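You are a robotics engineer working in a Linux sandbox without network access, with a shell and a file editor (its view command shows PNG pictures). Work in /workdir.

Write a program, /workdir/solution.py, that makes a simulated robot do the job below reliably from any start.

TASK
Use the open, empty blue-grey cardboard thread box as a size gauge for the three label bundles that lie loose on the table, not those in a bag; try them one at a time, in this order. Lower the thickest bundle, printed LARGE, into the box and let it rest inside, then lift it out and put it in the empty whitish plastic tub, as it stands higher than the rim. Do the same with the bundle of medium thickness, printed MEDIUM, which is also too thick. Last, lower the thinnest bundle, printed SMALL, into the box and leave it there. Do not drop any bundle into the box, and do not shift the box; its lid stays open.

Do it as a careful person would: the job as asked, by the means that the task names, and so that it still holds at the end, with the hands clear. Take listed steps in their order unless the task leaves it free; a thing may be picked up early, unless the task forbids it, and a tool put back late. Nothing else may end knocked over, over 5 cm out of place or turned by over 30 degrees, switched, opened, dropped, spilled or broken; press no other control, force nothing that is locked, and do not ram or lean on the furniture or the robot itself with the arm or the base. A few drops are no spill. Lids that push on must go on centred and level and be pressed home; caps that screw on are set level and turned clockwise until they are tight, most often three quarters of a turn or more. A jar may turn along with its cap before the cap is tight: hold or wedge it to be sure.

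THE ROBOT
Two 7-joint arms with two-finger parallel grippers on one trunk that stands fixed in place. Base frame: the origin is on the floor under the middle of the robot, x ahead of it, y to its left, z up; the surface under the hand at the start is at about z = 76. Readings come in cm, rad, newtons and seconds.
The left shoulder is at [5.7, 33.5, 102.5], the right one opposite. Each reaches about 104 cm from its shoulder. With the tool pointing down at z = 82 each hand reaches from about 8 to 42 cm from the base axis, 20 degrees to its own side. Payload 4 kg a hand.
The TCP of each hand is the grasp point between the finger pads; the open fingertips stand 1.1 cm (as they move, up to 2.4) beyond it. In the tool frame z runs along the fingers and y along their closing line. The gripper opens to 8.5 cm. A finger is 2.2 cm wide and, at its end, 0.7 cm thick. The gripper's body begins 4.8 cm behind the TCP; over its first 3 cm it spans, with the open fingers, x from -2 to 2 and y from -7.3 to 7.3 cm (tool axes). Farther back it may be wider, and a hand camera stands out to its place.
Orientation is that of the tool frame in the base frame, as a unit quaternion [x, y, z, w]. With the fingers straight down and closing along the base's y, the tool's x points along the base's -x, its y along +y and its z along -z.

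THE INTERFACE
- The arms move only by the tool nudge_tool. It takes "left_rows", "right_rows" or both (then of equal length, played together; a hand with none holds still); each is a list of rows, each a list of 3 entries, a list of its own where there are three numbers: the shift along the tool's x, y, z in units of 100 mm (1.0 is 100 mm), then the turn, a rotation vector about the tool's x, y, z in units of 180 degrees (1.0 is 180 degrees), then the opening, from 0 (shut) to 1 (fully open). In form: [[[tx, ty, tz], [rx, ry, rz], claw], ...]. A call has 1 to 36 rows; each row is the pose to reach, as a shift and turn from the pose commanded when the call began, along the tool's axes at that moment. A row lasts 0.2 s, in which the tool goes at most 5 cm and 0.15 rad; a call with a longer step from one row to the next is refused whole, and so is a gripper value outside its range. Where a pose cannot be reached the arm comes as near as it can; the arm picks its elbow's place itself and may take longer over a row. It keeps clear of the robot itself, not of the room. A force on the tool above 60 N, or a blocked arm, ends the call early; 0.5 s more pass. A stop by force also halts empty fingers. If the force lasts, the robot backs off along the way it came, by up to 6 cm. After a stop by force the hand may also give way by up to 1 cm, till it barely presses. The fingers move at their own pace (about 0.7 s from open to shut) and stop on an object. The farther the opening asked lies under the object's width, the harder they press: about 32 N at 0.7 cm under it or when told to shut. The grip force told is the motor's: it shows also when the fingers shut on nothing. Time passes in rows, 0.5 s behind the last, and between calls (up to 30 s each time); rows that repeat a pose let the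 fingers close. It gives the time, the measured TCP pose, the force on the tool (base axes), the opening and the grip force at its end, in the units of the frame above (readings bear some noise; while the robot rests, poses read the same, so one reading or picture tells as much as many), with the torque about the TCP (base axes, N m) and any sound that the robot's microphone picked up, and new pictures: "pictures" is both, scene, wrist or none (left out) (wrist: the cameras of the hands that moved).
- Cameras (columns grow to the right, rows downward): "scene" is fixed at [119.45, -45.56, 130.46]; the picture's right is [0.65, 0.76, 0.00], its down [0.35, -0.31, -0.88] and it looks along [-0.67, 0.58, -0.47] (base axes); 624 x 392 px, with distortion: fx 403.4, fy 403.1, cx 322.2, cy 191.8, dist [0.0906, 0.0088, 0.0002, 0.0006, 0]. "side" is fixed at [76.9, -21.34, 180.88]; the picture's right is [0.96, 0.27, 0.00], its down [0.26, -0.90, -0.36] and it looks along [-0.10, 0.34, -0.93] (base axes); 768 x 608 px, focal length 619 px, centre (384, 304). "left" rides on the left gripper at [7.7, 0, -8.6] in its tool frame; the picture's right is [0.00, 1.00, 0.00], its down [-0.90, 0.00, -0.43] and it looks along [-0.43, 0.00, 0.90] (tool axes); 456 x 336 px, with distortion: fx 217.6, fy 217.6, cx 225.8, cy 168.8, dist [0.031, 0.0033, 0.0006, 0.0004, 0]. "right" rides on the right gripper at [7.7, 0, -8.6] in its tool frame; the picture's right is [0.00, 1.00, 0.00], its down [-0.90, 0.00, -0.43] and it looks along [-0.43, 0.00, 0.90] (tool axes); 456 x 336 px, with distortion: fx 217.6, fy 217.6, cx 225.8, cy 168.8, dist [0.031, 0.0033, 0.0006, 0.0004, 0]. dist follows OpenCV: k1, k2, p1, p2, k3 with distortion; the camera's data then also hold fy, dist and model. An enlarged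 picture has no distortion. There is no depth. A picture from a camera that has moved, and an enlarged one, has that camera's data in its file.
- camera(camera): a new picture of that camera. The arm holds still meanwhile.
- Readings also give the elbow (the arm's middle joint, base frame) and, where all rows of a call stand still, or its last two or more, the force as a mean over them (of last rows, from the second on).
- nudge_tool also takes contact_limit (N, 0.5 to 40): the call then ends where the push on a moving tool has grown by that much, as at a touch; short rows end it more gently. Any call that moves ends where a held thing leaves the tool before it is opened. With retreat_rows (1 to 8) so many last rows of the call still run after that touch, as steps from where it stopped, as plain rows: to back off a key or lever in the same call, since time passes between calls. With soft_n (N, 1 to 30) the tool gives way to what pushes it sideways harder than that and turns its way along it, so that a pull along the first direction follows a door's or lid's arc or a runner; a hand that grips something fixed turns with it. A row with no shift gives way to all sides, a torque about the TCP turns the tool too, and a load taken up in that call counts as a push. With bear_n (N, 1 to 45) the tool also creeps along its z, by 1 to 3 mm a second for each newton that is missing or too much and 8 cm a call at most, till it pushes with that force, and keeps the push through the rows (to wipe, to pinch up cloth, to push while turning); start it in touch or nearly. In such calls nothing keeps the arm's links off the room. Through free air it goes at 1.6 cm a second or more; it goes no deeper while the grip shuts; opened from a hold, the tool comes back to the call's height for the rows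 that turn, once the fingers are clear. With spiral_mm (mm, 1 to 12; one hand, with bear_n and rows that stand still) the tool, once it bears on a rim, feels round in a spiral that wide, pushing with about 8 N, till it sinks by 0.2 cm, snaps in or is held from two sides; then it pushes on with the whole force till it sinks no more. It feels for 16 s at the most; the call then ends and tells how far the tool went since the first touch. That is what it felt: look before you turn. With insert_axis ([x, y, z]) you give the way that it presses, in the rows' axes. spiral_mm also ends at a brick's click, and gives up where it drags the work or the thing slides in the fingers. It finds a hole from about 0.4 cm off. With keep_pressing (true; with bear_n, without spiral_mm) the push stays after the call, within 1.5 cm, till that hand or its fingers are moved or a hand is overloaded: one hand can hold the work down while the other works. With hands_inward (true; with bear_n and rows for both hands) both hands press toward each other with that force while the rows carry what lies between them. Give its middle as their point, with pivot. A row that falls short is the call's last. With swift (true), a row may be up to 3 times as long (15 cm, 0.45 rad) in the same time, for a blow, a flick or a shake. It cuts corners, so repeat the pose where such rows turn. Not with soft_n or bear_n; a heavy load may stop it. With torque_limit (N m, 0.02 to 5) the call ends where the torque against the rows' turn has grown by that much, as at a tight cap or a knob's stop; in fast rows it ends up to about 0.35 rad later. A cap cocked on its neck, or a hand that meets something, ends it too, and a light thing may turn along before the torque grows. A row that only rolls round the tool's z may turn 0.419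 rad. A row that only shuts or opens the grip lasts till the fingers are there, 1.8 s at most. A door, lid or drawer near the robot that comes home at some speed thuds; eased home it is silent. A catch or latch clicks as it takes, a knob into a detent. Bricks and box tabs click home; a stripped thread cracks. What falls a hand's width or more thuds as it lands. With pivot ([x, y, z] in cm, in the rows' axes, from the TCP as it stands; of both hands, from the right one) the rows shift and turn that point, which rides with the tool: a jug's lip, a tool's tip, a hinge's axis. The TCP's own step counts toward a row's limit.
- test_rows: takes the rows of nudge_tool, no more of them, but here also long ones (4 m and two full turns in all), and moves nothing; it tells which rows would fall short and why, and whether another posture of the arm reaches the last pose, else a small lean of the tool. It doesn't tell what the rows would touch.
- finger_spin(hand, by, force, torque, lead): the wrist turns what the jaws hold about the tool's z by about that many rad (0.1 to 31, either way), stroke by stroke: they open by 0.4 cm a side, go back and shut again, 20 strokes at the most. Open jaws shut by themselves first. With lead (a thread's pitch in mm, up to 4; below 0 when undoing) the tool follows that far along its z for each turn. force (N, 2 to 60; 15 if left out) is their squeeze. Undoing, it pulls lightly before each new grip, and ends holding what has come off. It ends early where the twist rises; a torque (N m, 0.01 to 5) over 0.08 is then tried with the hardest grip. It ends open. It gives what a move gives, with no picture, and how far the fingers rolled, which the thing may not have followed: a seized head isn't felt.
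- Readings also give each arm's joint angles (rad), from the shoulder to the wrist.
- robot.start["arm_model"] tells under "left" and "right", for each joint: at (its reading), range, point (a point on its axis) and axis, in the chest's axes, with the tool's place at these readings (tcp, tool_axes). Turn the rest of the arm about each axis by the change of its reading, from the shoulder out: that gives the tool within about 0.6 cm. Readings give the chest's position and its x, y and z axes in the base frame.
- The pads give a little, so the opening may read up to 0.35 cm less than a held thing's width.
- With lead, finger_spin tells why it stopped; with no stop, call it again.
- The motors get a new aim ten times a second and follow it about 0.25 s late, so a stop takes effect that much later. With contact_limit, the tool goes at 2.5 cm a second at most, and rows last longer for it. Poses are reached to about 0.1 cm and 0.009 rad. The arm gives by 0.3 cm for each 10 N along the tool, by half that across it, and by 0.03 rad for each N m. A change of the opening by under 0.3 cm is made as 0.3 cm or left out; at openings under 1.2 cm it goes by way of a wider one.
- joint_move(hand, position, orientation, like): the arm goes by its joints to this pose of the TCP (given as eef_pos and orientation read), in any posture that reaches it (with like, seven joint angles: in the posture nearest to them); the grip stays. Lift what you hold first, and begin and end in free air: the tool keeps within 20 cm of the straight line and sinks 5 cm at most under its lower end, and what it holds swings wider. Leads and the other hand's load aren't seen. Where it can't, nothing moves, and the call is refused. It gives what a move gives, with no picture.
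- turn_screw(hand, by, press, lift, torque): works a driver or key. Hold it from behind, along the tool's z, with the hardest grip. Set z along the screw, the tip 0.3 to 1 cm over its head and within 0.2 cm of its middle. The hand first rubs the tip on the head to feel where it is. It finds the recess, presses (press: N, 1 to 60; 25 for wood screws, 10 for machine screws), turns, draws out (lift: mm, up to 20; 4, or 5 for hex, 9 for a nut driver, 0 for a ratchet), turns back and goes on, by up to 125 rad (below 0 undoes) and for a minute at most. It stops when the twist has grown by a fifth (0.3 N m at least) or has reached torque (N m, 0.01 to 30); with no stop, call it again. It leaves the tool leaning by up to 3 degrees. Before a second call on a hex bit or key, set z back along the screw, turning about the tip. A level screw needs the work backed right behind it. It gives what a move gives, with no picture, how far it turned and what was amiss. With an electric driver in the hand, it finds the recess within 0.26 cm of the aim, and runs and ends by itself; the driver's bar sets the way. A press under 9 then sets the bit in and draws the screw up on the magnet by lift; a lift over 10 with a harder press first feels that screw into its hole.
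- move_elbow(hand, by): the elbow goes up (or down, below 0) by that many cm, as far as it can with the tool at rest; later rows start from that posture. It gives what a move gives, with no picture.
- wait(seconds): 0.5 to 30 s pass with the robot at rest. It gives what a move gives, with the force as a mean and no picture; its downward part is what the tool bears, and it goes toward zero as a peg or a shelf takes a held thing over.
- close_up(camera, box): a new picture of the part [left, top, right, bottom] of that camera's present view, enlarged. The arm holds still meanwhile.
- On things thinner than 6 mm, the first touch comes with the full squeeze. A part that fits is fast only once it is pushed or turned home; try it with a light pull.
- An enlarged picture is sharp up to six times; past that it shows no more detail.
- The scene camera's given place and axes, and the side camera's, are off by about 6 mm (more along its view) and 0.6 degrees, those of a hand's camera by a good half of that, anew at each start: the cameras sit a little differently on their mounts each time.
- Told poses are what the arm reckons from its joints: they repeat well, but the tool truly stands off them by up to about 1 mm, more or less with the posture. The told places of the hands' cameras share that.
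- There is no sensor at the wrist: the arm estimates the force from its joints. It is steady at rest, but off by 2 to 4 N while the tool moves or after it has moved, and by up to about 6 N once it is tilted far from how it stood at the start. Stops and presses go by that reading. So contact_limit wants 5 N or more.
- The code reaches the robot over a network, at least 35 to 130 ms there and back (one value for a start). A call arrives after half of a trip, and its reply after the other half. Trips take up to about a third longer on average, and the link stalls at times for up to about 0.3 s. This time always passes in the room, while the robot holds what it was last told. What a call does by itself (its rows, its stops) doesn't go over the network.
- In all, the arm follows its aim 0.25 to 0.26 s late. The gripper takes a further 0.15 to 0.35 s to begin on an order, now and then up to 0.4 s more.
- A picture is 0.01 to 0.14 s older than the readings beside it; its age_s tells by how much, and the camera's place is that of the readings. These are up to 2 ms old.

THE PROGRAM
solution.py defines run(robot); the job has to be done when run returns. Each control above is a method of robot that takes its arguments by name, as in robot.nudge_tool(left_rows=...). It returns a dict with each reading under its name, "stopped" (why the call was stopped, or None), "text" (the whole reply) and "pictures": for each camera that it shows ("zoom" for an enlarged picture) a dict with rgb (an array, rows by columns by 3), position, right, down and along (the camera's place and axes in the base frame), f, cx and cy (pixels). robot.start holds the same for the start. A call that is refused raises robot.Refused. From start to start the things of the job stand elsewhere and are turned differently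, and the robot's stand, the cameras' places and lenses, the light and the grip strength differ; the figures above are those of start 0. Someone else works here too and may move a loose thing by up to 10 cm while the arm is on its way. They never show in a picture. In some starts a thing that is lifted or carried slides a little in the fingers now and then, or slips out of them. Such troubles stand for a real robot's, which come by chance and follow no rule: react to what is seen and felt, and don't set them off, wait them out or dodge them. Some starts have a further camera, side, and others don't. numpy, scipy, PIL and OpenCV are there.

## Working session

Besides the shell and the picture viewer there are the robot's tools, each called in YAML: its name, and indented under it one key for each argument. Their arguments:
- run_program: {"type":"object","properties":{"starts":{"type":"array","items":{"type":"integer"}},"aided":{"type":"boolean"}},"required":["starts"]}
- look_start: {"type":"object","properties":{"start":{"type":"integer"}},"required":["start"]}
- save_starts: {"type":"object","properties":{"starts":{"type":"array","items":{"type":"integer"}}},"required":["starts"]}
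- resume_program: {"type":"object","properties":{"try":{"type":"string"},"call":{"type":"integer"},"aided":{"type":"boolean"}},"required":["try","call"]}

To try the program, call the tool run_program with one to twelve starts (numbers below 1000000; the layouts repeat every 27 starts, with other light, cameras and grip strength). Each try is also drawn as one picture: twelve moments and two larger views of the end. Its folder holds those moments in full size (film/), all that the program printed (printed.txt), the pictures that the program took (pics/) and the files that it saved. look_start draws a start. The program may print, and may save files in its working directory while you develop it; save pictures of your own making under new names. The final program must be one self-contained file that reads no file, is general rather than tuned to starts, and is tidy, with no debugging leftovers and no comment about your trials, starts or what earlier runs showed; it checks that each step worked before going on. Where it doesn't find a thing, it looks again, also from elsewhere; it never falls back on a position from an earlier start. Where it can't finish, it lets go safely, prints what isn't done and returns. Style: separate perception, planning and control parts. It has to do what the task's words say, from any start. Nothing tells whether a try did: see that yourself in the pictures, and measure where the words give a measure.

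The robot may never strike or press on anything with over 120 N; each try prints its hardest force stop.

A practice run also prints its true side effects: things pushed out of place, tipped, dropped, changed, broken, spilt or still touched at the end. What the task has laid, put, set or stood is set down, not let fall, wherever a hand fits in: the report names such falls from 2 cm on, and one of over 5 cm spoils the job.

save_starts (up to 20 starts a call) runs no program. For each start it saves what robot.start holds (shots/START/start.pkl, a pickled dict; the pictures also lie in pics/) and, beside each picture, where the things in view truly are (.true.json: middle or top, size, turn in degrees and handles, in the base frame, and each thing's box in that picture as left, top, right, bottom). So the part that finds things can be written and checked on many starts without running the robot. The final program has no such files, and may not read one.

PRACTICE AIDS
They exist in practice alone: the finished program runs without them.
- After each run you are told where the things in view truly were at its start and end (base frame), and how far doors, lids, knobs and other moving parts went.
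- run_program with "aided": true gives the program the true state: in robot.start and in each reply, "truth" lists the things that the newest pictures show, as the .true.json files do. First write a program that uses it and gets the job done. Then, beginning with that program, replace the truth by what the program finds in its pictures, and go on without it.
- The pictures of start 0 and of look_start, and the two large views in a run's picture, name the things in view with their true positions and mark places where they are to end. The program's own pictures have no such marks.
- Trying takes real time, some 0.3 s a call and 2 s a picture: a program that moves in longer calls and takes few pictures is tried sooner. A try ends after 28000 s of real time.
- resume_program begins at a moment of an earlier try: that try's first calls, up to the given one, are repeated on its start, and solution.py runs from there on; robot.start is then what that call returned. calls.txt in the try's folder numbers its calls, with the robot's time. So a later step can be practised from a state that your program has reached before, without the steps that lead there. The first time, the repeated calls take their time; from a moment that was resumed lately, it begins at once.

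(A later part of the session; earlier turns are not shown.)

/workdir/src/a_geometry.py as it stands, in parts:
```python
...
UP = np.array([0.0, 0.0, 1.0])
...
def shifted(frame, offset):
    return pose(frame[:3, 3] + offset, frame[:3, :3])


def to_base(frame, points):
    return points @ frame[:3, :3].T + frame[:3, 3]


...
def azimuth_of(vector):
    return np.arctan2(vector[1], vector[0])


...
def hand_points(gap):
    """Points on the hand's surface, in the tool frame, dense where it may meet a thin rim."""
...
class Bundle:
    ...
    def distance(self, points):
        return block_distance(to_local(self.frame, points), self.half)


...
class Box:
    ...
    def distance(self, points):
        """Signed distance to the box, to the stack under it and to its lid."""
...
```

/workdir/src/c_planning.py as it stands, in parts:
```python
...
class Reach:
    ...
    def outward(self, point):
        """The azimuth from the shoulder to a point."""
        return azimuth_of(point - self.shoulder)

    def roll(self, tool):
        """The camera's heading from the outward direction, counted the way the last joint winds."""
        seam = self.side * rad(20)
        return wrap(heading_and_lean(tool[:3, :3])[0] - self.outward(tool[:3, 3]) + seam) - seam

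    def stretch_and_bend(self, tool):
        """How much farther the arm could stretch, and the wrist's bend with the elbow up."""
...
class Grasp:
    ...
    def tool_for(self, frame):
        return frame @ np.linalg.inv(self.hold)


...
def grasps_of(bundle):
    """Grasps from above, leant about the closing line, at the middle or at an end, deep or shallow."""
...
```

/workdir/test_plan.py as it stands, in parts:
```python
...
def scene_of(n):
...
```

```bash
cd /workdir; cat src/b_perception.py
```

```text
# ======================================================================================
# Perception: the things lie on dark cloth and are measured in the hand cameras' pictures
# ======================================================================================

WORK_AREA = np.array([[26.0, -45.0], [104.0, 48.0]])


def grid(low, high, step, z):
    """A level grid of points; its rows run along the base's x and its columns along y."""
    x, y = np.meshgrid(np.arange(low[0], high[0], step), np.arange(low[1], high[1], step), indexing="ij")
    return np.stack([x, y, np.full_like(x, z)], axis=-1)


def grid_round(centre, half, step, z):
    return grid(centre[:2] - half, centre[:2] + half + step / 2, step, z)


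class View:
    """A hand camera's picture, scaled so that the cloth is a neutral grey of about 1."""

    def __init__(self, picture, tool, gap, mount):
        u, _, vt = np.linalg.svd(np.array([picture["right"], picture["down"], picture["along"]]).T)
        self.told = pose(picture["position"], u @ vt)
        self.frame = self.told @ mount
        self.focal = np.array([picture["f"], picture.get("fy", picture["f"])])
        self.middle = np.array([picture["cx"], picture["cy"]]) - 0.5
        self.lens = np.array(picture.get("dist", np.zeros(5)), float)
        rgb = picture["rgb"].astype(np.float32)
        self.clear = self._not_behind_hand(tool, gap, rgb.shape[:2])
        grey = rgb.mean(axis=2)
        low, high = np.percentile(grey[self.clear], [15, 50])
        cloth = rgb[self.clear & (grey >= low) & (grey <= high)].mean(axis=0)
        self.rgb = rgb / np.maximum(cloth, 1)
        self.grey = self.rgb.mean(axis=2)

    def _not_behind_hand(self, tool, gap, shape):
        hidden = np.zeros(shape, np.uint8)
        for span, polygon in hand_parts(gap)[:7]:
            corners = np.array([(x, y, z) for x in span for y, z in polygon])
            pixels = np.clip(self.project(to_base(tool, corners)), -2000, 2000).astype(np.int32)
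            cv2.fillConvexPoly(hidden, cv2.convexHull(pixels), 1)
        hidden[:2] = 1
        return cv2.dilate(hidden, np.ones((13, 13), np.uint8)) == 0

    def pale(self):
        """1 on what is much lighter than the cloth, 0 on the cloth."""
        return np.clip(self.rgb.min(axis=2) - 1.4, 0, 1)

    def blue(self):
        """About 1 on the box's blue-grey, 0 on the cloth and on white or green things."""
        red, green, blue = cv2.split(cv2.GaussianBlur(self.rgb, (0, 0), 0.7))
        tint = np.minimum(blue - red, 5 * (blue - green) + 0.3) - 0.5 * np.maximum(red - 2.5, 0)
        return np.clip(tint, 0, 1.5)

    def project(self, points):
        local = to_local(self.frame, points)
        depth = np.maximum(local[..., 2], 0.5)
        x, y = local[..., 0] / depth, local[..., 1] / depth
        k1, k2, p1, p2, k3 = self.lens
        r2 = x * x + y * y
        radial = 1 + r2 * (k1 + r2 * (k2 + r2 * k3))
        bent = np.stack([x * radial + 2 * p1 * x * y + p2 * (r2 + 2 * x * x),
                         y * radial + p1 * (r2 + 2 * y * y) + 2 * p2 * x * y], axis=-1)
        return bent * self.focal + self.middle

    def sample(self, image, points):
        """The image's values at a 2-D array of points; NaN where a point isn't in view."""
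        pixels = np.clip(self.project(points), -5, 5000).astype(np.float32)
        seen = np.where(self.clear, image, np.nan).astype(np.float32)
        return cv2.remap(seen, pixels[..., 0], pixels[..., 1], cv2.INTER_LINEAR, borderValue=np.nan)

    def slant(self, points):
        """The angle from the vertical under which points are seen."""
        ray = self.frame[:3, 3] - points
        return np.arctan2(np.hypot(ray[..., 0], ray[..., 1]), ray[..., 2])


def least(maps):
    """Cell by cell, the lowest value that any of the maps knows."""
    return np.fmin.reduce(list(maps))


def match_cloth(first, second, reach):
    """Pairs of cells at which two maps of the cloth's mottling agree; NaN is where it is covered."""
    half = 12
    usable = ndimage.minimum_filter(np.isfinite(first + second), 2 * half + 1, mode="constant")
    first, second = np.nan_to_num(first), np.nan_to_num(second)
    pairs = []
    span = half + reach
    for row, col in itertools.product(*(range(span, size - span, 12) for size in usable.shape)):
        if not usable[row, col]:
            continue
        fit = cv2.matchTemplate(second[row - span:row + span + 1, col - span:col + span + 1],
                                first[row - half:row + half + 1, col - half:col + half + 1], cv2.TM_CCOEFF_NORMED)
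        i, j = np.unravel_index(fit.argmax(), fit.shape)
        if fit[i, j] > 0.6 and 0 < min(i, j) and max(i, j) < 2 * reach:
            peak = [i + parabola_peak(fit[i - 1:i + 2, j]), j + parabola_peak(fit[i, j - 1:j + 2])]
            pairs.append([row, col, row + peak[0] - reach, col + peak[1] - reach])
    return np.reshape(pairs, (-1, 2, 2))


def parabola_peak(values):
    return (values[2] - values[0]) / max(2 * (2 * values[1] - values[0] - values[2]), 1e-9)


def calibrate_mount(views):
    """How a camera truly sits on its mount: the correction under which its views of the cloth agree."""
    step = 0.2
    table = grid(*WORK_AREA, step, TABLE_Z)
    error = np.zeros(6)

    def mount(guess):
        return pose(guess[:3], turn(guess[3:]))

    def on_table(view, guess, rays):
        frame = view.told @ mount(guess)
        rays = rays @ frame[:3, :3].T
        return frame[:2, 3] + rays[:, :2] * ((TABLE_Z - frame[2, 3]) / rays[:, 2:])

    def mismatch(guess, matches):
        apart = [(on_table(a, guess, p) - on_table(b, guess, q)).ravel() / 0.1 for a, p, b, q in matches]
        return np.concatenate(apart + [guess[:3] / 0.4, guess[3:] / 0.006])

    for reach in (9, 3):
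        maps = []
        for view in views:
            grey = view.sample(view.grey, table)
            bare = (grey < 2.2) & (view.slant(table) < rad(52))
            level = np.log(np.nan_to_num(grey, nan=1.0) + 0.2)
            mottle = cv2.GaussianBlur(level, (0, 0), 1.2) - cv2.GaussianBlur(level, (0, 0), 5)
            maps.append(np.where(bare, mottle, np.nan).astype(np.float32))
        matches = []
        for (a, map_a), (b, map_b) in itertools.combinations(zip(views, maps), 2):
            cells = match_cloth(map_a, map_b, reach)
            points = table[0, 0] + np.pad(cells, ((0, 0), (0, 0), (0, 1))) * step
            matches.append((a, to_local(a.frame, points[:, 0]), b, to_local(b.frame, points[:, 1])))
        error = least_squares(mismatch, error, loss="cauchy", args=(matches,)).x
        for view in views:
            view.frame = view.told @ mount(error)
    return mount(error)


def shape_contrast(image, inward, band):
    """For every cell, how much lighter a shape centred there is than a band round it.

    `inward` gives each kernel cell's depth inside the shape's outline, negative outside of it.
    """
    inner = np.clip(0.5 + inward / 0.15, 0, 1) * (inward < band[0])
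    outer = np.clip(0.5 - inward / 0.15, 0, 1) * (inward > -band[1])
    kernel = inner / inner.sum() - outer / outer.sum()
    return cv2.filter2D(np.nan_to_num(image), -1, kernel.astype(np.float32), borderType=cv2.BORDER_REPLICATE)


def rectangle_contrast(image, step, half, yaw, band):
    cells = grid_round(np.zeros(2), step * np.ceil((np.hypot(*half) + band[1]) / step), step, 0) @ turn(UP * yaw)
    return shape_contrast(image, -(np.abs(cells[..., :2]) - half).max(axis=-1), band)


def peaks(score, least_score, spacing):
    """The cells of a map's local maxima, best first."""
    cells = np.argwhere((score == ndimage.maximum_filter(score, spacing)) & (score > least_score))
    return [tuple(cell) for cell in sorted(cells, key=lambda cell: -score[tuple(cell)])]


def agreement(views, centre, z):
    """How alike the views show a level patch at height z: near 1 where a printed face lies there."""
    patch = grid_round(centre, 3.0, 0.15, z)
    inside = np.linalg.norm((patch - centre)[..., :2], axis=-1) < 3.0
    details = []
    for view in views:
        grey = view.sample(view.grey, patch)
        known = np.isfinite(grey)
        if known[inside].mean() > 0.85:
            grey = np.where(known, grey, np.nanmean(grey))
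            detail = (cv2.GaussianBlur(grey, (0, 0), 0.8) - cv2.GaussianBlur(grey, (0, 0), 4))[inside]
            detail -= detail.mean()
            details.append(detail / max(np.linalg.norm(detail), 1e-6))
    if len(details) < 2:
        return 0.0
    return float((np.array(details) @ np.array(details).T)[np.triu_indices(len(details), 1)].mean())


@dataclass
class Face:
    """The top face of a pale block, as found in several views."""
    centre: np.ndarray
    picture: np.ndarray
    points: np.ndarray
    STEP = 0.1

    def fit(self, name, upright_axis):
        """The bundle that would show this face with that axis of its own upright, and how well it fits."""
        first, second = (upright_axis + 1) % 3, (upright_axis + 2) % 3
        half = Bundle.size_of(name) / 2
        near = np.linalg.norm((self.points - self.centre)[..., :2], axis=-1) < 1.8

        def best_at(yaw):
            score = rectangle_contrast(self.picture, self.STEP, half[[first, second]], yaw, (0.4, 0.4))
            cell = np.unravel_index(np.where(near, score, -1).argmax(), score.shape)
            return score[cell], yaw, cell

        rough = max(map(best_at, rad(np.arange(0, 180, 6))))[1]
        score, yaw, cell = max(map(best_at, rough + rad(np.arange(-5, 5.5))))
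        axes = np.zeros((3, 3))
        axes[:, [first, second, upright_axis]] = turn(UP * yaw)
        return float(score), Bundle(name, pose(self.points[cell] - UP * half[upright_axis], axes))


def find_faces(views, low, high, support):
    """The top faces of the pale, bundle-sized blocks that stand on a surface at height `support`."""
    step = 0.25
    points = grid(low, high, step, support + 1.2)
    footprint = least(view.sample(view.pale, points + UP * rise) for view in views for rise in (-0.6, 0.3))
    footprint = ndimage.grey_closing(np.nan_to_num(footprint), 7)
    score = np.max([rectangle_contrast(footprint, step, np.array(half), yaw, (9, 1.2))
                    for half in ((2.8, 1.75), (2.8, 0.9), (1.75, 1.1)) for yaw in rad(np.arange(0, 180, 15))], axis=0)
    faces = []
    for cell in peaks(score, 0.4, 13)[:12]:
        centre = points[cell]
        steep = [view for view in views if view.slant(centre) < rad(48)]
        likeness, z = max((agreement(steep, centre, z), z) for z in support + np.arange(-0.4, 6.4, 0.1))
        if likeness > 0.45 and z > support + 1.0:
            patch = grid_round(centre, 5.5, Face.STEP, z)
            maps = [view.sample(view.grey, patch) for view in steep]
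            middle = slice(35, -35)
            maps = [m / np.nanpercentile(m[middle, middle], 75) for m in maps if np.isfinite(m[middle, middle]).any()]
            faces.append(Face(np.append(centre[:2], z), np.minimum(least(maps), 1), patch))
    return faces


def identify(face, support):
    """The bundle whose size, in some way of lying, agrees best with a face and its height; or None."""
    found = []
    for name, axis in itertools.product(Bundle.THICKNESS, range(3)):
        off = abs(face.centre[2] - support - Bundle.size_of(name)[axis])
        if off < 0.45:
            score, bundle = face.fit(name, axis)
            found.append((score - 0.3 * off + (0.04 if axis == 2 else 0), bundle))
    score, bundle = max(found, key=lambda entry: entry[0], default=(0, None))
    return bundle if score > 0.3 else None


def find_bundles(views, low, high, support=TABLE_Z):
    bundles = [identify(face, support) for face in find_faces(views, low, high, support)]
    return [bundle for bundle in bundles if bundle]


def fit_outline(views, channel, model, guess):
    """Move a model's outline onto the edges where `channel` drops outward.

    `model` turns parameters into points on the outline and outward directions. The result is the
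    fitted parameters and the share of the outline in view that lies on such an edge.
    """
    for reach in (1.6, 0.8, 0.4):
        offsets = np.linspace(-reach, reach, 33)
        points, outward = model(guess)
        edges = []
        for view in views:
            profile = view.sample(channel(view), points[:, None] + offsets[:, None] * outward[:, None])
            drop = -ndimage.gaussian_filter1d(profile, 0.12 / (offsets[1] - offsets[0]), axis=1, order=1)
            drop = drop / (offsets[1] - offsets[0]) * (1 - 0.3 * (offsets / reach) ** 2)
            seen = np.flatnonzero(np.isfinite(drop).all(axis=1))
            best = drop[seen].argmax(axis=1)
            strong = drop[seen, best] > 0.5
            index = seen[strong]
            edge = view.project(points[index] + offsets[best[strong], None] * outward[index])
            along = view.project(points[index] + 0.1 * np.cross(UP, outward[index])) - view.project(points[index])
            normal = along[:, ::-1] * [1, -1] / np.linalg.norm(along, axis=1, keepdims=True)
            edges.append((view, index, edge, normal, len(seen)))

        def misfit(parameters):
            moved = model(parameters)[0]
            pixels = [((view.project(moved[index]) - edge) * normal).sum(axis=1) for view, index, edge, normal, _ in edges]
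            return np.concatenate(pixels + [0.1 * (parameters - guess)])

        solution = least_squares(misfit, guess, loss="cauchy", f_scale=0.7)
        guess = solution.x
    on_edge = np.sum(np.abs(solution.fun[:-len(guess)]) < 1.2)
    return guess, on_edge / max(sum(edge[-1] for edge in edges), 30)


def fit_tub(views, tub):
    ring = np.array([direction(angle) for angle in np.linspace(0, 2 * np.pi, 48, endpoint=False)])
    steep = [view for view in views if view.slant(tub.centre) < rad(50)]
    centre, share = fit_outline(steep, lambda view: view.grey, lambda c: (c + Tub.RADIUS * ring, ring), tub.centre)
    stands_on_table = abs(centre[2] - TABLE_Z - Tub.HEIGHT) < 1.0
    return Tub(centre) if share > 0.5 and stands_on_table else None


def find_tub(views, low, high, must_be_empty):
    """The tub shows as a pale disc both at its foot and at its rim; when empty, it is plain inside."""
    step = 0.4
    points = grid(low, high, step, TABLE_Z + Tub.HEIGHT)
    footprint = least(view.sample(view.pale, points - UP * drop) for view in views for drop in (0.3, Tub.DEPTH))
    footprint = ndimage.grey_closing(np.nan_to_num(footprint), 5)
    radius = np.linalg.norm(grid_round(np.zeros(2), 9.2, step, 0), axis=-1)
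    score = shape_contrast(footprint, Tub.RADIUS - 0.6 - radius, (9, 2.5))
    for cell in peaks(score, 0.25, 21)[:6]:
        tub = fit_tub(views, Tub(points[cell]))
        if tub and not (must_be_empty and print_in_tub(views, tub) > 0.5):
            return tub
    return None


def print_in_tub(views, tub):
    """The area, in cm^2, of dark print that the steepest view shows through the tub's mouth."""
    step = 0.1
    points = grid_round(tub.centre, Tub.RADIUS, step, tub.centre[2])
    mouth = np.linalg.norm(points - tub.centre, axis=-1) < Tub.RADIUS - 1.2
    for view in sorted(views, key=lambda view: view.slant(tub.centre)):
        grey = view.sample(view.grey, points)
        if np.isfinite(grey[mouth]).mean() > 0.9:
            grey = np.where(np.isfinite(grey), grey, np.nanmedian(grey[mouth]))
            return float(np.sum(mouth & (grey < 0.65 * ndimage.grey_closing(grey, 15))) * step ** 2)
    return 0.0


def box_at(parameters):
    return Box(pose(parameters[:3], turn(UP * parameters[3])))


def box_outline(parameters):
    """The outline of the rim and the lid, without the hinge between them."""
    box = box_at(parameters)
    points, outward = [], []
    for frame, half_length, hinge in ((box.frame, Box.HALF_LENGTH, 1), (box.lid, Box.LID_LENGTH / 2, -1)):
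        corners = np.array([(1, -1, 0), (1, 1, 0), (-1, 1, 0), (-1, -1, 0)]) * [half_length, Box.HALF_WIDTH, 0]
        rim, along = outline(corners, 0.8)
        normal = np.cross(along, UP)
        keep = normal[:, 0] * hinge < 0.5
        points.append(to_base(frame, rim[keep] + 0.4 * along[keep]))
        outward.append(normal[keep] @ frame[:3, :3].T)
    return np.vstack(points), np.vstack(outward)


def fit_box(views, box):
    """The box fitted from a rough guess, and the share of its outline that was found."""
    steep = [view for view in views if view.slant(box.centre) < rad(40)]
    guess = np.append(box.centre, azimuth_of(box.frame[:3, 0]))
    parameters, share = fit_outline(steep, lambda view: view.blue, box_outline, guess)
    return box_at(parameters), share


def find_box(views, low, high):
    """Box and lid show as a long blue patch; which end is the lid, and how high it stands, is tried out."""
    step, half = 0.5, np.array([Box.HALF_LENGTH + 4.8, Box.HALF_WIDTH])
    fits = []
    for stack in range(1, 5):
        points = grid(low, high, step, TABLE_Z + stack * (Box.HEIGHT + 0.15))
        maps = np.array([np.where(view.slant(points) < rad(40), view.sample(view.blue, points), np.nan) for view in views])
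        blue = np.nansum(maps, axis=0) / np.maximum(np.isfinite(maps).sum(axis=0), 1)
        yaws = rad(np.arange(0, 180, 6))
        score = np.array([rectangle_contrast(blue.astype(np.float32), step, half, yaw, (9, 2)) for yaw in yaws])
        best, *cell = np.unravel_index(score.argmax(), score.shape)
        for yaw in (yaws[best], yaws[best] + np.pi):
            centre = points[tuple(cell)] - (half[0] - Box.HALF_LENGTH) * direction(yaw)
            fits.append(fit_box(views, box_at(np.append(centre, yaw))))
    box, share = max(fits, key=lambda fit: fit[1])
    return box if share > 0.35 else None


def clutter_heights(views):
    """For each square cm of the work area, how high things may stand there: what no view sees through."""
    table = grid(*WORK_AREA, 1.0, TABLE_Z)
    covers = [ndimage.grey_closing(np.clip(view.rgb.max(axis=2) - 1.5, 0, 1), 7) for view in views]
    heights = np.zeros(table.shape[:2])
    for height in np.arange(0.5, 13):
        cover = least(view.sample(image, table + height * UP) for view, image in zip(views, covers))
        heights[ndimage.binary_opening(~(cover < 0.3), np.ones((2, 2)))] = height + 0.5
    return table, heights
```

```bash
cd /workdir; cat src/c_planning.py
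```

```text
# ======================================================================================
# Planning: which hand takes a bundle how, where it lets go, and by which way it goes
# ======================================================================================

APPROACH_PLAY = 2.0     # how much wider than a bundle the fingers stand when they go round it
RELEASE_PLAY = 0.9      # and when they let it go
TUB_MARGIN = 0.35       # least room between the hand and the tub


@dataclass(eq=False)
class Reach:
    """What one arm can reach, judged by where its wrist has to be and how it has to bend and roll."""
    side: float
    shoulder: np.ndarray
    upper_arm: float
    forearm: float
    wrist_to_tcp: float

    @classmethod
    def from_start(cls, start, hand):
        model = start["arm_model"][hand]
        chest = pose(start["chest position"], np.array(start["chest axes"]).T)
        shoulder, elbow, wrist = np.array(model["point"])[1::2]
        lengths = np.linalg.norm([elbow - shoulder, wrist - elbow, wrist - model["tcp"]], axis=1)
        return cls(SIDES[hand], to_base(chest, shoulder), *lengths)

    def outward(self, point):
        """The azimuth from the shoulder to a point."""
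        return azimuth_of(point - self.shoulder)

    def roll(self, tool):
        """The camera's heading from the outward direction, counted the way the last joint winds."""
        seam = self.side * rad(20)
        return wrap(heading_and_lean(tool[:3, :3])[0] - self.outward(tool[:3, 3]) + seam) - seam

    def stretch_and_bend(self, tool):
        """How much farther the arm could stretch, and the wrist's bend with the elbow up."""
        to_wrist = tool[:3, 3] - self.wrist_to_tcp * tool[:3, 2] - self.shoulder
        distance = np.linalg.norm(to_wrist)
        cosine = (distance ** 2 + self.forearm ** 2 - self.upper_arm ** 2) / (2 * distance * self.forearm)
        slope = np.arcsin(to_wrist[2] / distance) - np.arccos(np.clip(cosine, -1, 1))
        forearm = np.cos(slope) * direction(azimuth_of(to_wrist)) + np.sin(slope) * UP
        return self.upper_arm + self.forearm - distance, np.arccos(np.clip(forearm @ tool[:3, 2], -1, 1))

    def strain(self, tool):
        """0 for an easy pose, more near a limit, infinite beyond."""
        stretch, bend = self.stretch_and_bend(tool)
        roll = abs(self.roll(tool))
        if stretch < 0.9 or not 0.25 < bend < 1.85 or roll > rad(140):
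            return np.inf
        return 0.15 * max(3 - stretch, 0) + 2 * max(0.5 - bend, 0) + 2 * max(bend - 1.65, 0) + 0.1 * roll ** 2

    def between(self, start, end, shares):
        """Poses on the straight way between two, rolling the way that the last joint can go."""
        rolls = self.roll(start), self.roll(end)
        leans = [heading_and_lean(tool[:3, :3])[1] for tool in (start, end)]
        poses = []
        for share in shares:
            position = start[:3, 3] + share * (end[:3, 3] - start[:3, 3])
            heading = rolls[0] + share * (rolls[1] - rolls[0]) + self.outward(position)
            poses.append(pose(position, tool_axes(heading, leans[0] + share * (leans[1] - leans[0]))))
        return poses

    def viewpoint(self, target, distance, roll=0.0, lean=rad(25), aside=np.zeros(3)):
        """A reachable pose whose camera looks at a target, then shifted by `aside`."""
        outward = self.outward(target)
        for extra in rad(np.arange(0, 45, 2)):
            axes = tool_axes(outward + roll, (lean + extra) * direction(outward))
            tool = pose(target + aside - axes @ (CAMERA_PLACE + distance * CAMERA_AXIS), axes)
            if self.stretch_and_bend(tool)[0] > 2:
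                break
        return tool


@dataclass
class Scene:
    """What is known of the table."""
    box: Box
    tub: Tub
    bundles: dict
    clutter: np.ndarray = None

    def set_clutter(self, table, heights):
        """Keep the distance to whatever stands on the table besides the things of the job."""
        known = np.linalg.norm((table - self.tub.centre)[..., :2], axis=-1) < Tub.RADIUS + 3
        known |= self.box.distance(table + UP * (self.box.centre[2] + 1 - TABLE_Z)) < 4.5
        for bundle in self.bundles.values():
            known |= bundle.distance(table) < 1.8
        free = np.where(known, 0, heights)[..., None] <= np.arange(0.5, 25)
        self.clutter = ndimage.distance_transform_edt(free) - 0.5

    def clutter_distance(self, points):
        cells = np.round(points - [*WORK_AREA[0], TABLE_Z + 0.5]).astype(int)
        cells = np.clip(cells, 0, np.array(self.clutter.shape) - 1)
        return self.clutter[cells[..., 0], cells[..., 1], cells[..., 2]]

    def distance(self, points, without=None):
        """Distance from points to the table, the box, the tub and the bundles but one."""
        things = [self.box, self.tub] + [bundle for name, bundle in self.bundles.items() if name != without]
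        return np.min([points[..., 2] - TABLE_Z] + [thing.distance(points) for thing in things], axis=0)


@dataclass
class Grasp:
    """A way of holding a bundle: its pose in the tool frame, and its width between the fingers."""
    hold: np.ndarray
    width: float
    cost: float

    def tool_for(self, frame):
        return frame @ np.linalg.inv(self.hold)


@dataclass
class Carry:
    """One pick and one place by one hand; `withdraw` is the direction in which the hand leaves."""
    hand: str
    grasp: Grasp
    pick: np.ndarray
    place: np.ndarray
    withdraw: np.ndarray
    cost: float


def grasps_of(bundle):
    """Grasps from above, leant about the closing line, at the middle or at an end, deep or shallow."""
    upright = np.abs(bundle.frame[2, :3]).argmax()
    height = 2 * bundle.half[upright]
    for closing in set(range(3)) - {upright}:
        width, room = 2 * bundle.half[closing], bundle.half[3 - upright - closing] - 1.2
        for sign, lean in itertools.product((1, -1), rad(np.arange(-45, 46, 7.5))):
            across = sign * bundle.frame[:3, closing]
            ahead = np.cross(UP, across)
            axes = tool_axes(azimuth_of(ahead), lean * ahead)
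            deepest = height - 0.4 - 1.1 * abs(np.sin(lean))
            bites = {min(2.3, deepest), min(1.4, deepest)}
            for bite, offset in itertools.product(bites, {0, max(room, 0), -max(room, 0)}):
                tip = bundle.centre + (offset + bite / 2 * np.tan(lean)) * ahead + (height / 2 - bite) * UP
                tool = pose(tip - fingertip(width) * axes[:, 2], axes)
                cost = (1.5 * lean ** 2 + 0.15 * abs(offset) + 0.4 * max(1.8 - bite, 0) + 3 * max(1.0 - bite, 0)
                        + 0.6 * (width > Bundle.WIDTH))
                yield Grasp(np.linalg.inv(tool) @ bundle.frame, width, cost)


def hand_cost(scene, reach, tool, gaps, name):
    """The cost of standing at a pose and going straight up from it; infinite where that can't be done."""
    cost = max(reach.strain(tool), reach.strain(shifted(tool, 3.5 * UP)))
    if cost == np.inf:
        return cost
    points = to_base(tool, np.vstack([hand_points(round(gap, 1)) for gap in gaps]))
    room = scene.distance(points, without=name)
    beyond_fingers = np.linalg.norm(points - tool[:3, 3], axis=1) > 4.5
    if room.min() < 0.25 or room[beyond_fingers].min() < 0.7:
        return np.inf
    clutter = scene.clutter_distance(points[::3])
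    return (cost + 0.5 * max(2.5 - room[beyond_fingers].min(), 0)
            + 0.5 * max(2.5 - clutter.min(), 0) + 10 * np.mean(clutter < 0.5))


def pick_cost(scene, reach, bundle, grasp):
    gaps = (grasp.width, grasp.width + approach_play(scene, bundle))
    return grasp.cost + hand_cost(scene, reach, grasp.tool_for(bundle.frame), gaps, bundle.name)


def approach_play(scene, bundle):
    """The fingers open less where there is little room beside the bundle."""
    others = [np.linalg.norm(other.centre - bundle.centre) for other in scene.bundles.values() if other.name != bundle.name]
    cramped = scene.box.distance(bundle.centre) < 6 or min(others, default=np.inf) < 7.5
    return 0.6 * APPROACH_PLAY if cramped else APPROACH_PLAY


def flat_frames(name, spot, yaws, print_down=False):
    """A bundle lying flat on a spot, at each of some yaws."""
    axes = np.diag([1.0, -1.0, -1.0]) if print_down else np.eye(3)
    return [pose(spot + UP * Bundle.THICKNESS[name] / 2, turn(UP * yaw) @ axes) for yaw in yaws]


def cheapest(options, limit=np.inf):
    """The best of (lower bound, function giving the full Carry) pairs, working out as few as need be."""
    best = None
    for bound, complete in sorted(options, key=lambda option: option[0]):
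        if bound >= limit:
            break
        carry = complete()
        if carry.cost < limit:
            best, limit = carry, carry.cost
    return best


def plan_to_frames(scene, reaches, bundle, frames, limit=np.inf):
    """The best carry that sets a bundle down in one of the given poses, or None."""
    def complete(hand, grasp, pick, place, picking):
        gaps = (grasp.width, grasp.width + RELEASE_PLAY)
        return Carry(hand, grasp, pick, place, UP, picking() + hand_cost(scene, reaches[hand], place, gaps, bundle.name))

    options = []
    for (hand, reach), grasp in itertools.product(reaches.items(), grasps_of(bundle)):
        pick = grasp.tool_for(bundle.frame)
        bound = grasp.cost + reach.strain(pick)
        if bound >= limit:
            continue
        picking = functools.cache(functools.partial(pick_cost, scene, reach, bundle, grasp))
        for frame in frames:
            place = grasp.tool_for(frame)
            if place[2, 2] < -0.6:
                options.append((bound + reach.strain(place), functools.partial(complete, hand, grasp, pick, place, picking)))
    return cheapest(options, limit)


def plan_to_box(scene, reaches, bundle, limit=np.inf):
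    """Into the middle of the box, lying flat and roughly along it, so that the fingers have room."""
    yaws = azimuth_of(scene.box.frame[:3, 0]) + rad(np.add.outer([0, 180], [-15, 0, 15]).ravel())
    spot = np.append(scene.box.centre[:2], scene.box.floor)
    frames = flat_frames(bundle.name, spot, yaws)
    if not bundle.lies_flat:
        frames += flat_frames(bundle.name, spot, yaws, print_down=True)
    return plan_to_frames(scene, reaches, bundle, frames, limit)


@functools.lru_cache(maxsize=8)
def poses_in_tub(reach, centre):
    """For several leans, the deepest reachable poses at which the hand fits into the tub's mouth."""
    tub = Tub(np.array(centre))
    points = np.vstack([hand_points(gap) for gap in (Bundle.WIDTH, Bundle.WIDTH + RELEASE_PLAY)])
    outward = reach.outward(tub.centre)
    poses = []
    for lean, ahead in itertools.product(rad(np.arange(-10, 46, 5)), np.arange(-2, 1.6, 0.5)):
        axes = tool_axes(outward, lean * direction(outward))
        mouth = pose(tub.centre + ahead * direction(outward), axes)
        placed, deepest = to_base(mouth, points), None
        for depth in np.arange(1, 7, 0.25):
            if tub.distance(placed + depth * axes[:, 2]).min() < TUB_MARGIN:
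                break
            deepest = shifted(mouth, depth * axes[:, 2])
        if deepest is not None and max(reach.strain(shifted(deepest, -back * axes[:, 2])) for back in (0, 12)) < np.inf:
            poses.append(deepest)
    return np.reshape(poses, (-1, 4, 4))


def release_in_tub(tub, poses, grasp, half, support):
    """Among the hand's poses, the one that lays a bundle down most gently: (cost, pose)."""
    frames = poses @ grasp.hold
    corners = np.einsum("nij,kj->nki", frames[:, :3, :3], block_corners(half)) + frames[:, None, :3, 3]
    fingers = poses[:, :3, 2]
    too_deep = np.maximum(support - corners[..., 2].min(axis=1), 0) / -fingers[:, 2]
    way = corners - (too_deep[:, None] + np.arange(0, 10, 0.5)[:, None, None])[..., None] * fingers[:, None]
    level = np.abs(frames[:, 2, 2])
    fall = frames[:, 2, 3] - too_deep * fingers[:, 2] - half[2] - support
    off_middle = np.linalg.norm((frames[:, :3, 3] - too_deep[:, None] * fingers - tub.centre)[:, :2], axis=1)
    cost = 0.5 * fall + 1.2 * np.maximum(fall - 1.8, 0) + 0.1 * off_middle ** 2
    cost[(tub.distance(way).min(axis=(0, 2)) < 0.6) | (level < np.cos(rad(41)))] = np.inf
    best = cost.argmin()
    return cost[best], shifted(poses[best], -too_deep[best] * fingers[best])


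def plan_to_tub(scene, reaches, bundle, limit=np.inf):
    """As far down into the tub as the hand fits, onto its floor or onto what lies there."""
    inside = [other for other in scene.bundles.values() if other.name != bundle.name and scene.tub.surrounds(other.centre)]
    support = max([scene.tub.floor] + [other.top for other in inside])

    def complete(hand, grasp, placing, place):
        cost = pick_cost(scene, reaches[hand], bundle, grasp) + placing + reaches[hand].strain(place)
        return Carry(hand, grasp, grasp.tool_for(bundle.frame), place, -place[:3, 2], cost)

    options = []
    for hand, reach in reaches.items():
        poses = poses_in_tub(reach, tuple(scene.tub.centre))
        for grasp in grasps_of(bundle):
            bound = grasp.cost + reach.strain(grasp.tool_for(bundle.frame))
            if bound < limit and len(poses) and grasp.width <= Bundle.WIDTH:
                placing, place = release_in_tub(scene.tub, poses, grasp, bundle.half, support)
                options.append((bound + placing, functools.partial(complete, hand, grasp, placing, place)))
    return cheapest(options, limit)


def free_spot(scene, reaches, bundle):
    """A spot of bare table that both hands reach with ease, with room all round it."""
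    table = grid(*WORK_AREA, 2.0, TABLE_Z)
    ring = table + 3 * UP
    things = [scene.box, scene.tub] + [other for other in scene.bundles.values() if other.name != bundle.name]
    room = np.min([scene.clutter_distance(table)] + [thing.distance(ring) for thing in things], axis=0)
    room[np.linalg.norm((table - scene.tub.centre)[..., :2], axis=-1) < Tub.RADIUS] = 0
    awkward = np.max([np.abs(np.linalg.norm((table - reach.shoulder)[..., :2], axis=-1) - 60) for reach in reaches.values()], axis=0)
    score = np.minimum(room, 13) - 0.6 * np.maximum(awkward - 7, 0) - 0.08 * np.linalg.norm(table - bundle.centre, axis=-1)
    return table[np.unravel_index(score.argmax(), score.shape)]


def plan_step(scene, reaches, bundle, plan_to_goal, detour_cost):
    """The next carry toward a goal and whether it gets there.

    Where no single grasp serves well, the bundle is first laid on the table, turned so that one does.
    """
    direct = plan_to_goal(scene, reaches, bundle)
    best, limit = direct, direct.cost if direct else np.inf
    if limit < detour_cost + 0.5:
        return direct, True
    spot = free_spot(scene, reaches, bundle)
    for yaw in rad(np.arange(0, 180, 30)):
        frames = flat_frames(bundle.name, spot, (yaw, yaw + np.pi))
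        onward = plan_to_goal(scene, reaches, Bundle(bundle.name, frames[0]), limit - detour_cost)
        if onward is None:
            continue
        if not bundle.lies_flat:
            frames += flat_frames(bundle.name, spot, (yaw, yaw + np.pi), print_down=True)
        first = plan_to_frames(scene, reaches, bundle, frames, limit - detour_cost - onward.cost)
        if first:
            best, limit = first, first.cost + detour_cost + onward.cost
    return best, best is direct
```

```bash
cd /workdir; cat /tmp/collect.py; cat test_plan.py; cat test_perc.py; cat tab.py
```

```text
import pickle
class Arm:
    def __init__(s,robot,hand):
        s.robot=robot; s.hand=hand; s.reach=Reach.from_start(robot.start,hand); s.reply=robot.start; s.aim=s.tool(); s.gap=FULL_GAP
    def tool(s):
        return pose(s.reply[s.hand+'_eef_pos'],Rotation.from_quat(s.reply[s.hand+'_orientation']).as_matrix())
    def go(s,goal,pic=False):
        fine=[s.reach.between(s.aim,goal,u) for u in np.linspace(0,1,21)]
        n=int(np.ceil(20*max(max(np.linalg.norm(b[:3,3]-a[:3,3])/4.5,np.linalg.norm(turn_vector(a[:3,:3].T@b[:3,:3]))/0.14) for a,b in zip(fine,fine[1:]))))
        n=max(n,1)
        path=[s.reach.between(s.aim,goal,(i+1)/n) for i in range(n)]
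        for k in range(0,n,20):
            ch=path[k:k+20]
            rows=[[(to_local(s.aim,t[:3,3])/10).tolist(),(turn_vector(s.aim[:3,:3].T@t[:3,:3])/np.pi).tolist(),s.gap/FULL_GAP] for t in ch]
            s.reply=s.robot.nudge_tool(**{s.hand+'_rows':rows}); s.aim=ch[-1]
        t=s.tool(); e=np.linalg.norm(t[:3,3]-goal[:3,3]); a=np.degrees(np.linalg.norm(turn_vector(t[:3,:3].T@goal[:3,:3])))
        print(s.hand,s.reply['time_s'],'err %.2f %.1f'%(e,a),'slack %.1f roll %.0f'%(s.reach.slack(goal),np.degrees(s.reach.roll(goal))),s.reply[s.hand+'_joint angles'],s.reply['stopped'])
        if e>.3 or a>1.5: s.aim=t
CAM=np.array([7.7,0,-8.6]); ALONG=np.array([-0.4283,0,0.9036])
def view(arm,target,dist,psi,tilt):
    target=np.array(target,float); out=arm.reach.outward(target)
    for extra in range(0,45,3):
        R=tool_axes(out+rad(psi),rad(tilt+extra)*direction(out))
        t=pose(target-dist*R@ALONG-R@CAM,R)
        if arm.reach.allows(t,1.5): break
    return t
def run(robot):
    T={t['name']:t for t in robot.start['truth']}
    arms={h:Arm(robot,h) for h in SIDES}; log=[]
    def shot(arm,tag):
        r=robot.camera(camera=arm.hand)
        arm.reply={**arm.reply,**{k:v for k,v in r.items() if k.startswith(arm.hand)}}
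        log.append(dict(tag=tag,hand=arm.hand,pic=r['pictures'][arm.hand],tool=arm.tool(),truth=[t for t in r['truth'] if t['name'].startswith(('bundle','top','spare'))],keys=list(r)))
    def park(arm):
        p=np.array([42,arm.reach.side*42,112.]); arm.go(pose(p,tool_axes(arm.reach.outward(p)-arm.reach.side*rad(60))))
    park(arms['right'])
    for h in ('left','right'):
        arm=arms[h]; s=arm.reach.side
        arm.go(view(arm,[54,0,76],40,-s*85,0)); shot(arm,'survey')
        arm.go(view(arm,[38,s*8,76],45,0,25)); shot(arm,'survey')
        arm.go(view(arm,[70,s*14,76],45,0,25)); shot(arm,'survey')
        arm.go(view(arm,[54,s*10,76],40,s*75,0)); shot(arm,'survey')
        tub=np.array(T['spare tub']['centre']); 
        if h=='left':
            arm.go(view(arm,[tub[0],tub[1],87.8],24,0,25)); shot(arm,'tub'); park(arm)
    for n,t in T.items():
        if n.startswith('bundle'):
            c=t['centre']
            arm.go(view(arm,c,30,0,25)); shot(arm,'b30 '+n)
    b=T['top thread box']['centre']
    arm.go(view(arm,b,28,0,25)); shot(arm,'box')
    pickle.dump(log,open('log.pkl','wb'))
    print('done')
import sys,pickle,time
exec(open('src/a_geometry.py').read()+open('src/b_perception.py').read()+open('src/c_planning.py').read())
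from tab import truth
def scene_of(n):
    T=truth(n); s=pickle.load(open(f'shots/{n}/start.pkl','rb'))
    B={}
    for k,t in T.items():
        if k.startswith('bundle'):
            nm=k.split()[3]; B[nm]=Bundle(nm,pose(t['centre'],turn(UP*rad(t['yaw']+90))))
    sc=Scene(box_at(np.append(np.array(T['top thread box']['centre'])+1.2*UP,rad(1))),Tub(np.array(T['spare tub']['centre'])+5.9*UP),B)
    tb=grid(*WORK_AREA,1.0,TABLE_Z); r=np.array(T['tied label rolls']['centre'])
    H=np.where(np.linalg.norm((tb-r)[...,:2],axis=-1)<6,12,0)+np.where(np.linalg.norm((tb-r-[18,-1,0])[...,:2],axis=-1)<12.5,6,0)
    sc.set_clutter(tb,H)
    return sc,{h:Reach.from_start(s,h) for h in SIDES}
def desc(c,sc,b,tub):
    z=c.grasp.hold; f=c.place@z
    lean=np.degrees(np.arcsin(c.pick[2,0]))
    s='%s%+.0f%s'%(c.hand[0],lean,'L' if c.grasp.width>4 else '')
    if tub: 
        sup=max([sc.tub.floor]+[o.top for o in sc.bundles.values() if o is not b and sc.tub.surrounds(o.centre)])
        s+=' t%.0f p%.0f fall%.1f low%.1f'%(np.degrees(np.arcsin(c.place[2,0])),np.degrees(np.arccos(min(1,abs(f[2,2])))),f[2,3]-b.half[2]-sup,to_base(f,block_corners(b.half))[:,2].min()-sup)
    return s
if __name__=='__main__':
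  for n in map(int,sys.argv[1:]):
    sc,R=scene_of(n); t0=time.time(); out=''
    for nm in Bundle.THICKNESS:
        out+=' | '+nm[0]+':'
        for goal in (plan_to_box,plan_to_tub)[:1 if nm=='SMALL' else 2]:
            for k in range(3):
                b=sc.bundles[nm]
                c,done=plan_step(sc,R,b,goal,1.2 if k==0 else 3)
                if c is None: out+=' NONE'; break
                out+=' '+desc(c,sc,b,done and goal is plan_to_tub)+(';' if done else '>')
                f=c.place@c.grasp.hold
                if done and goal is plan_to_tub: f=pose([f[0,3],f[1,3],sc.tub.floor+b.half[2]])
                sc.bundles[nm]=Bundle(nm,f)
                if done: break
    print(n,out,'%.0fs'%(time.time()-t0),flush=True)
import sys,pickle,time,glob
exec(open('src/a_geometry.py').read()+open('src/b_perception.py').read())
np.set_printoptions(precision=2,suppress=True)
def load(path):
    log=pickle.load(open(path,'rb')); T={}
    for l in log:
        for t in l.get('truth',[]): T.setdefault(t['name'],t)
    V=[]
    for h in SIDES:
        vs=[View(l['pic'],l['tool'],l.get('gap',8.5),np.eye(4)) for l in log if l['hand']==h and l['tag']=='survey']
        m=calibrate_mount(vs); V+=vs
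        for l in log:
            if l['hand']==h: l['view']=View(l['pic'],l['tool'],l.get('gap',8.5),m)
    return log,T,V
if __name__=='__main__':
  for path in sys.argv[1:]:
    t0=time.time(); log,T,V=load(path); t1=time.time()
    out=path.split('/')[1]+' '
    for b in find_bundles(V,*WORK_AREA):
        t=[t for n,t in T.items() if b.name in n and n.startswith('bundle')][0]
        out+='%s%s %s %.0f|'%(b.name[0],'' if b.lies_flat else '!',b.centre-t['centre'],(np.degrees(azimuth_of(b.frame[:3,1]))-t['yaw']+90)%180-90)
    t2=time.time()
    tub=find_tub(V,*WORK_AREA,True); out+=' tub %s'%(tub and tub.centre-T['spare tub']['centre']-5.9*UP)
    t3=time.time()
    box=find_box(V,*WORK_AREA); out+=' box %s %s %.2f'%(box and box.centre-T['top thread box']['centre']-1.2*UP,box and np.round(np.degrees(azimuth_of(box.frame[:3,0])),1),box and fit_box(V,box)[1] or 0)
    print(out,'t %.1f %.1f %.1f %.1f'%(t1-t0,t2-t1,t3-t2,time.time()-t3))
import pickle,json,numpy as np,glob,os,sys
def truth(n):
    T={}
    for f in glob.glob(f'shots/{n}/pics/*.true.json'):
        for t in json.load(open(f))['things']:
            T.setdefault(t['name'],t)
    return T
if __name__=='__main__':
  names=set()
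  for n in sorted(int(x) for x in os.listdir('shots')):
    s=pickle.load(open(f'shots/{n}/start.pkl','rb'))
    T=truth(n); names|=set(T)
    print(n,list(s['pictures']),s['left_eef_pos'],s['right_eef_pos'],s['chest position'], np.round(s['pictures']['scene']['position']))
    for k,t in T.items():
        if 'bundle' in k or 'box' in k or 'tub' in k:
            print('    ',k,t.get('centre'),t.get('size'),t.get('yaw'),t.get('foot_top_z'))
  print(names)
```

View /workdir/start0/pics/000_scene.png

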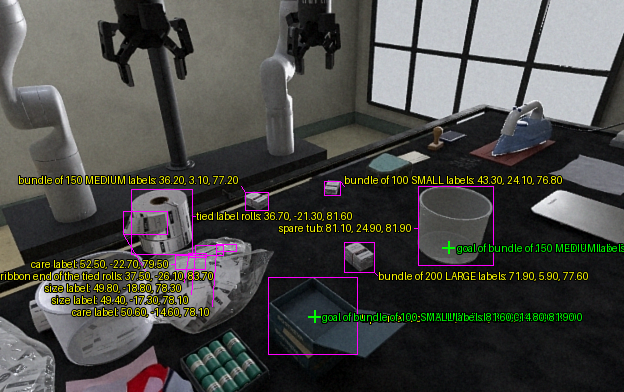

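View /workdir/start0/pics/000_side.png

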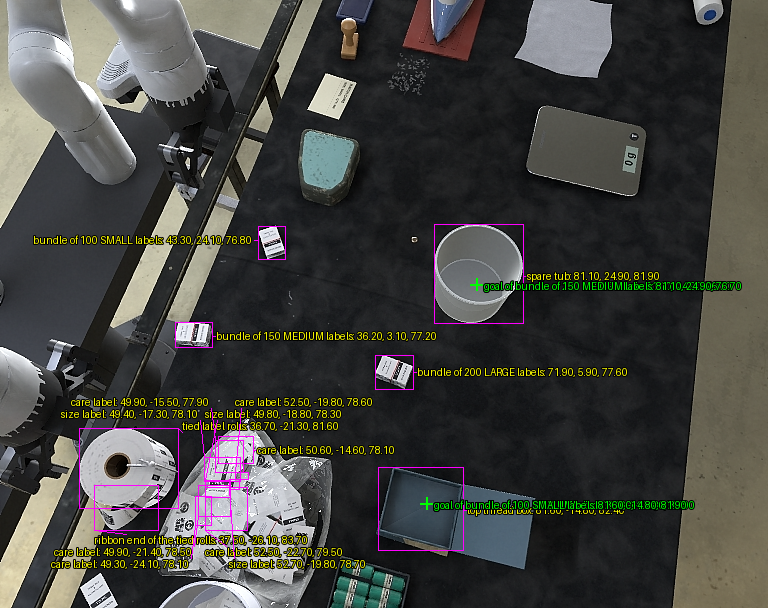

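```bash
cd /workdir; cat > /tmp/d12.py <<'E'
import sys; sys.path.insert(0,'/workdir')
from test_plan import *
np.set_printoptions(precision=2,suppress=True)
sc,R=scene_of(12); b=sc.bundles['LARGE']
print(b.centre,np.degrees(azimuth_of(b.frame[:3,0])),sc.tub.centre,sc.box.centre)
for h,r in R.items():
    print(h,np.degrees(r.outward(b.centre)))
    out=[]
    for g in grasps_of(b):
        t=g.tool_for(b.frame); st,be=r.stretch_and_bend(shifted(t,3.5*UP))
        pts=to_base(t,np.vstack([hand_points(round(x,1)) for x in (g.width,g.width+2)]))
        room=sc.distance(pts,'LARGE'); bf=np.linalg.norm(pts-t[:3,3],axis=1)>4.5
        out.append((min(st-0.9,room[bf].min()-.7),g.width,np.degrees(np.arcsin(t[2,0])),st,be,np.degrees(r.roll(t)),room.min(),room[bf].min()))
    for o in sorted(out,reverse=True)[:8]: print(np.array(o))
E
python3 /tmp/d12.py
```

```text
[75.6  4.9 77.6] 70.0 [61.3  4.2 87.8] [ 76.6 -14.7  83.6]
left -22.315221225261325
[-0.18  5.6   7.5   0.88  1.42  2.3   0.52  0.52]
[-0.25  5.6   7.5   0.96  1.4   2.3   0.45  0.45]
[  -0.65    5.6    -7.5     0.88    1.42 -177.7     0.05    0.05]
[-0.66  5.6   7.5   1.42  1.37  2.32  0.04  0.04]
[-0.69  5.6  15.    6.19  0.97  2.34  0.01  0.01]
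[-0.7   5.6  45.   21.21  0.12  2.35  0.    0.  ]
[-0.7   5.6  45.   20.92  0.12  2.34  0.    0.  ]
[-0.7   5.6  45.   20.66  0.1   2.34  0.    0.  ]
right 28.952745667224747
[ -0.7    5.6   45.     7.12   0.92 -49.64   0.     0.  ]
[ -0.7    5.6   45.     7.     0.92 -49.47   0.     0.  ]
[ -0.7    5.6   45.     6.88   0.92 -49.34   0.     0.  ]
[ -0.7    5.6   45.     6.76   0.92 -49.17   0.     0.  ]
[ -0.7    5.6   45.     6.63   0.92 -49.04   0.     0.  ]
[ -0.7    5.6   45.     6.51   0.92 -48.87   0.     0.  ]
[ -0.7    5.6   37.5    5.58   0.97 -49.62   0.     0.  ]
[ -0.7    5.6   37.5    5.49   0.96 -49.47   0.     0.  ]
```

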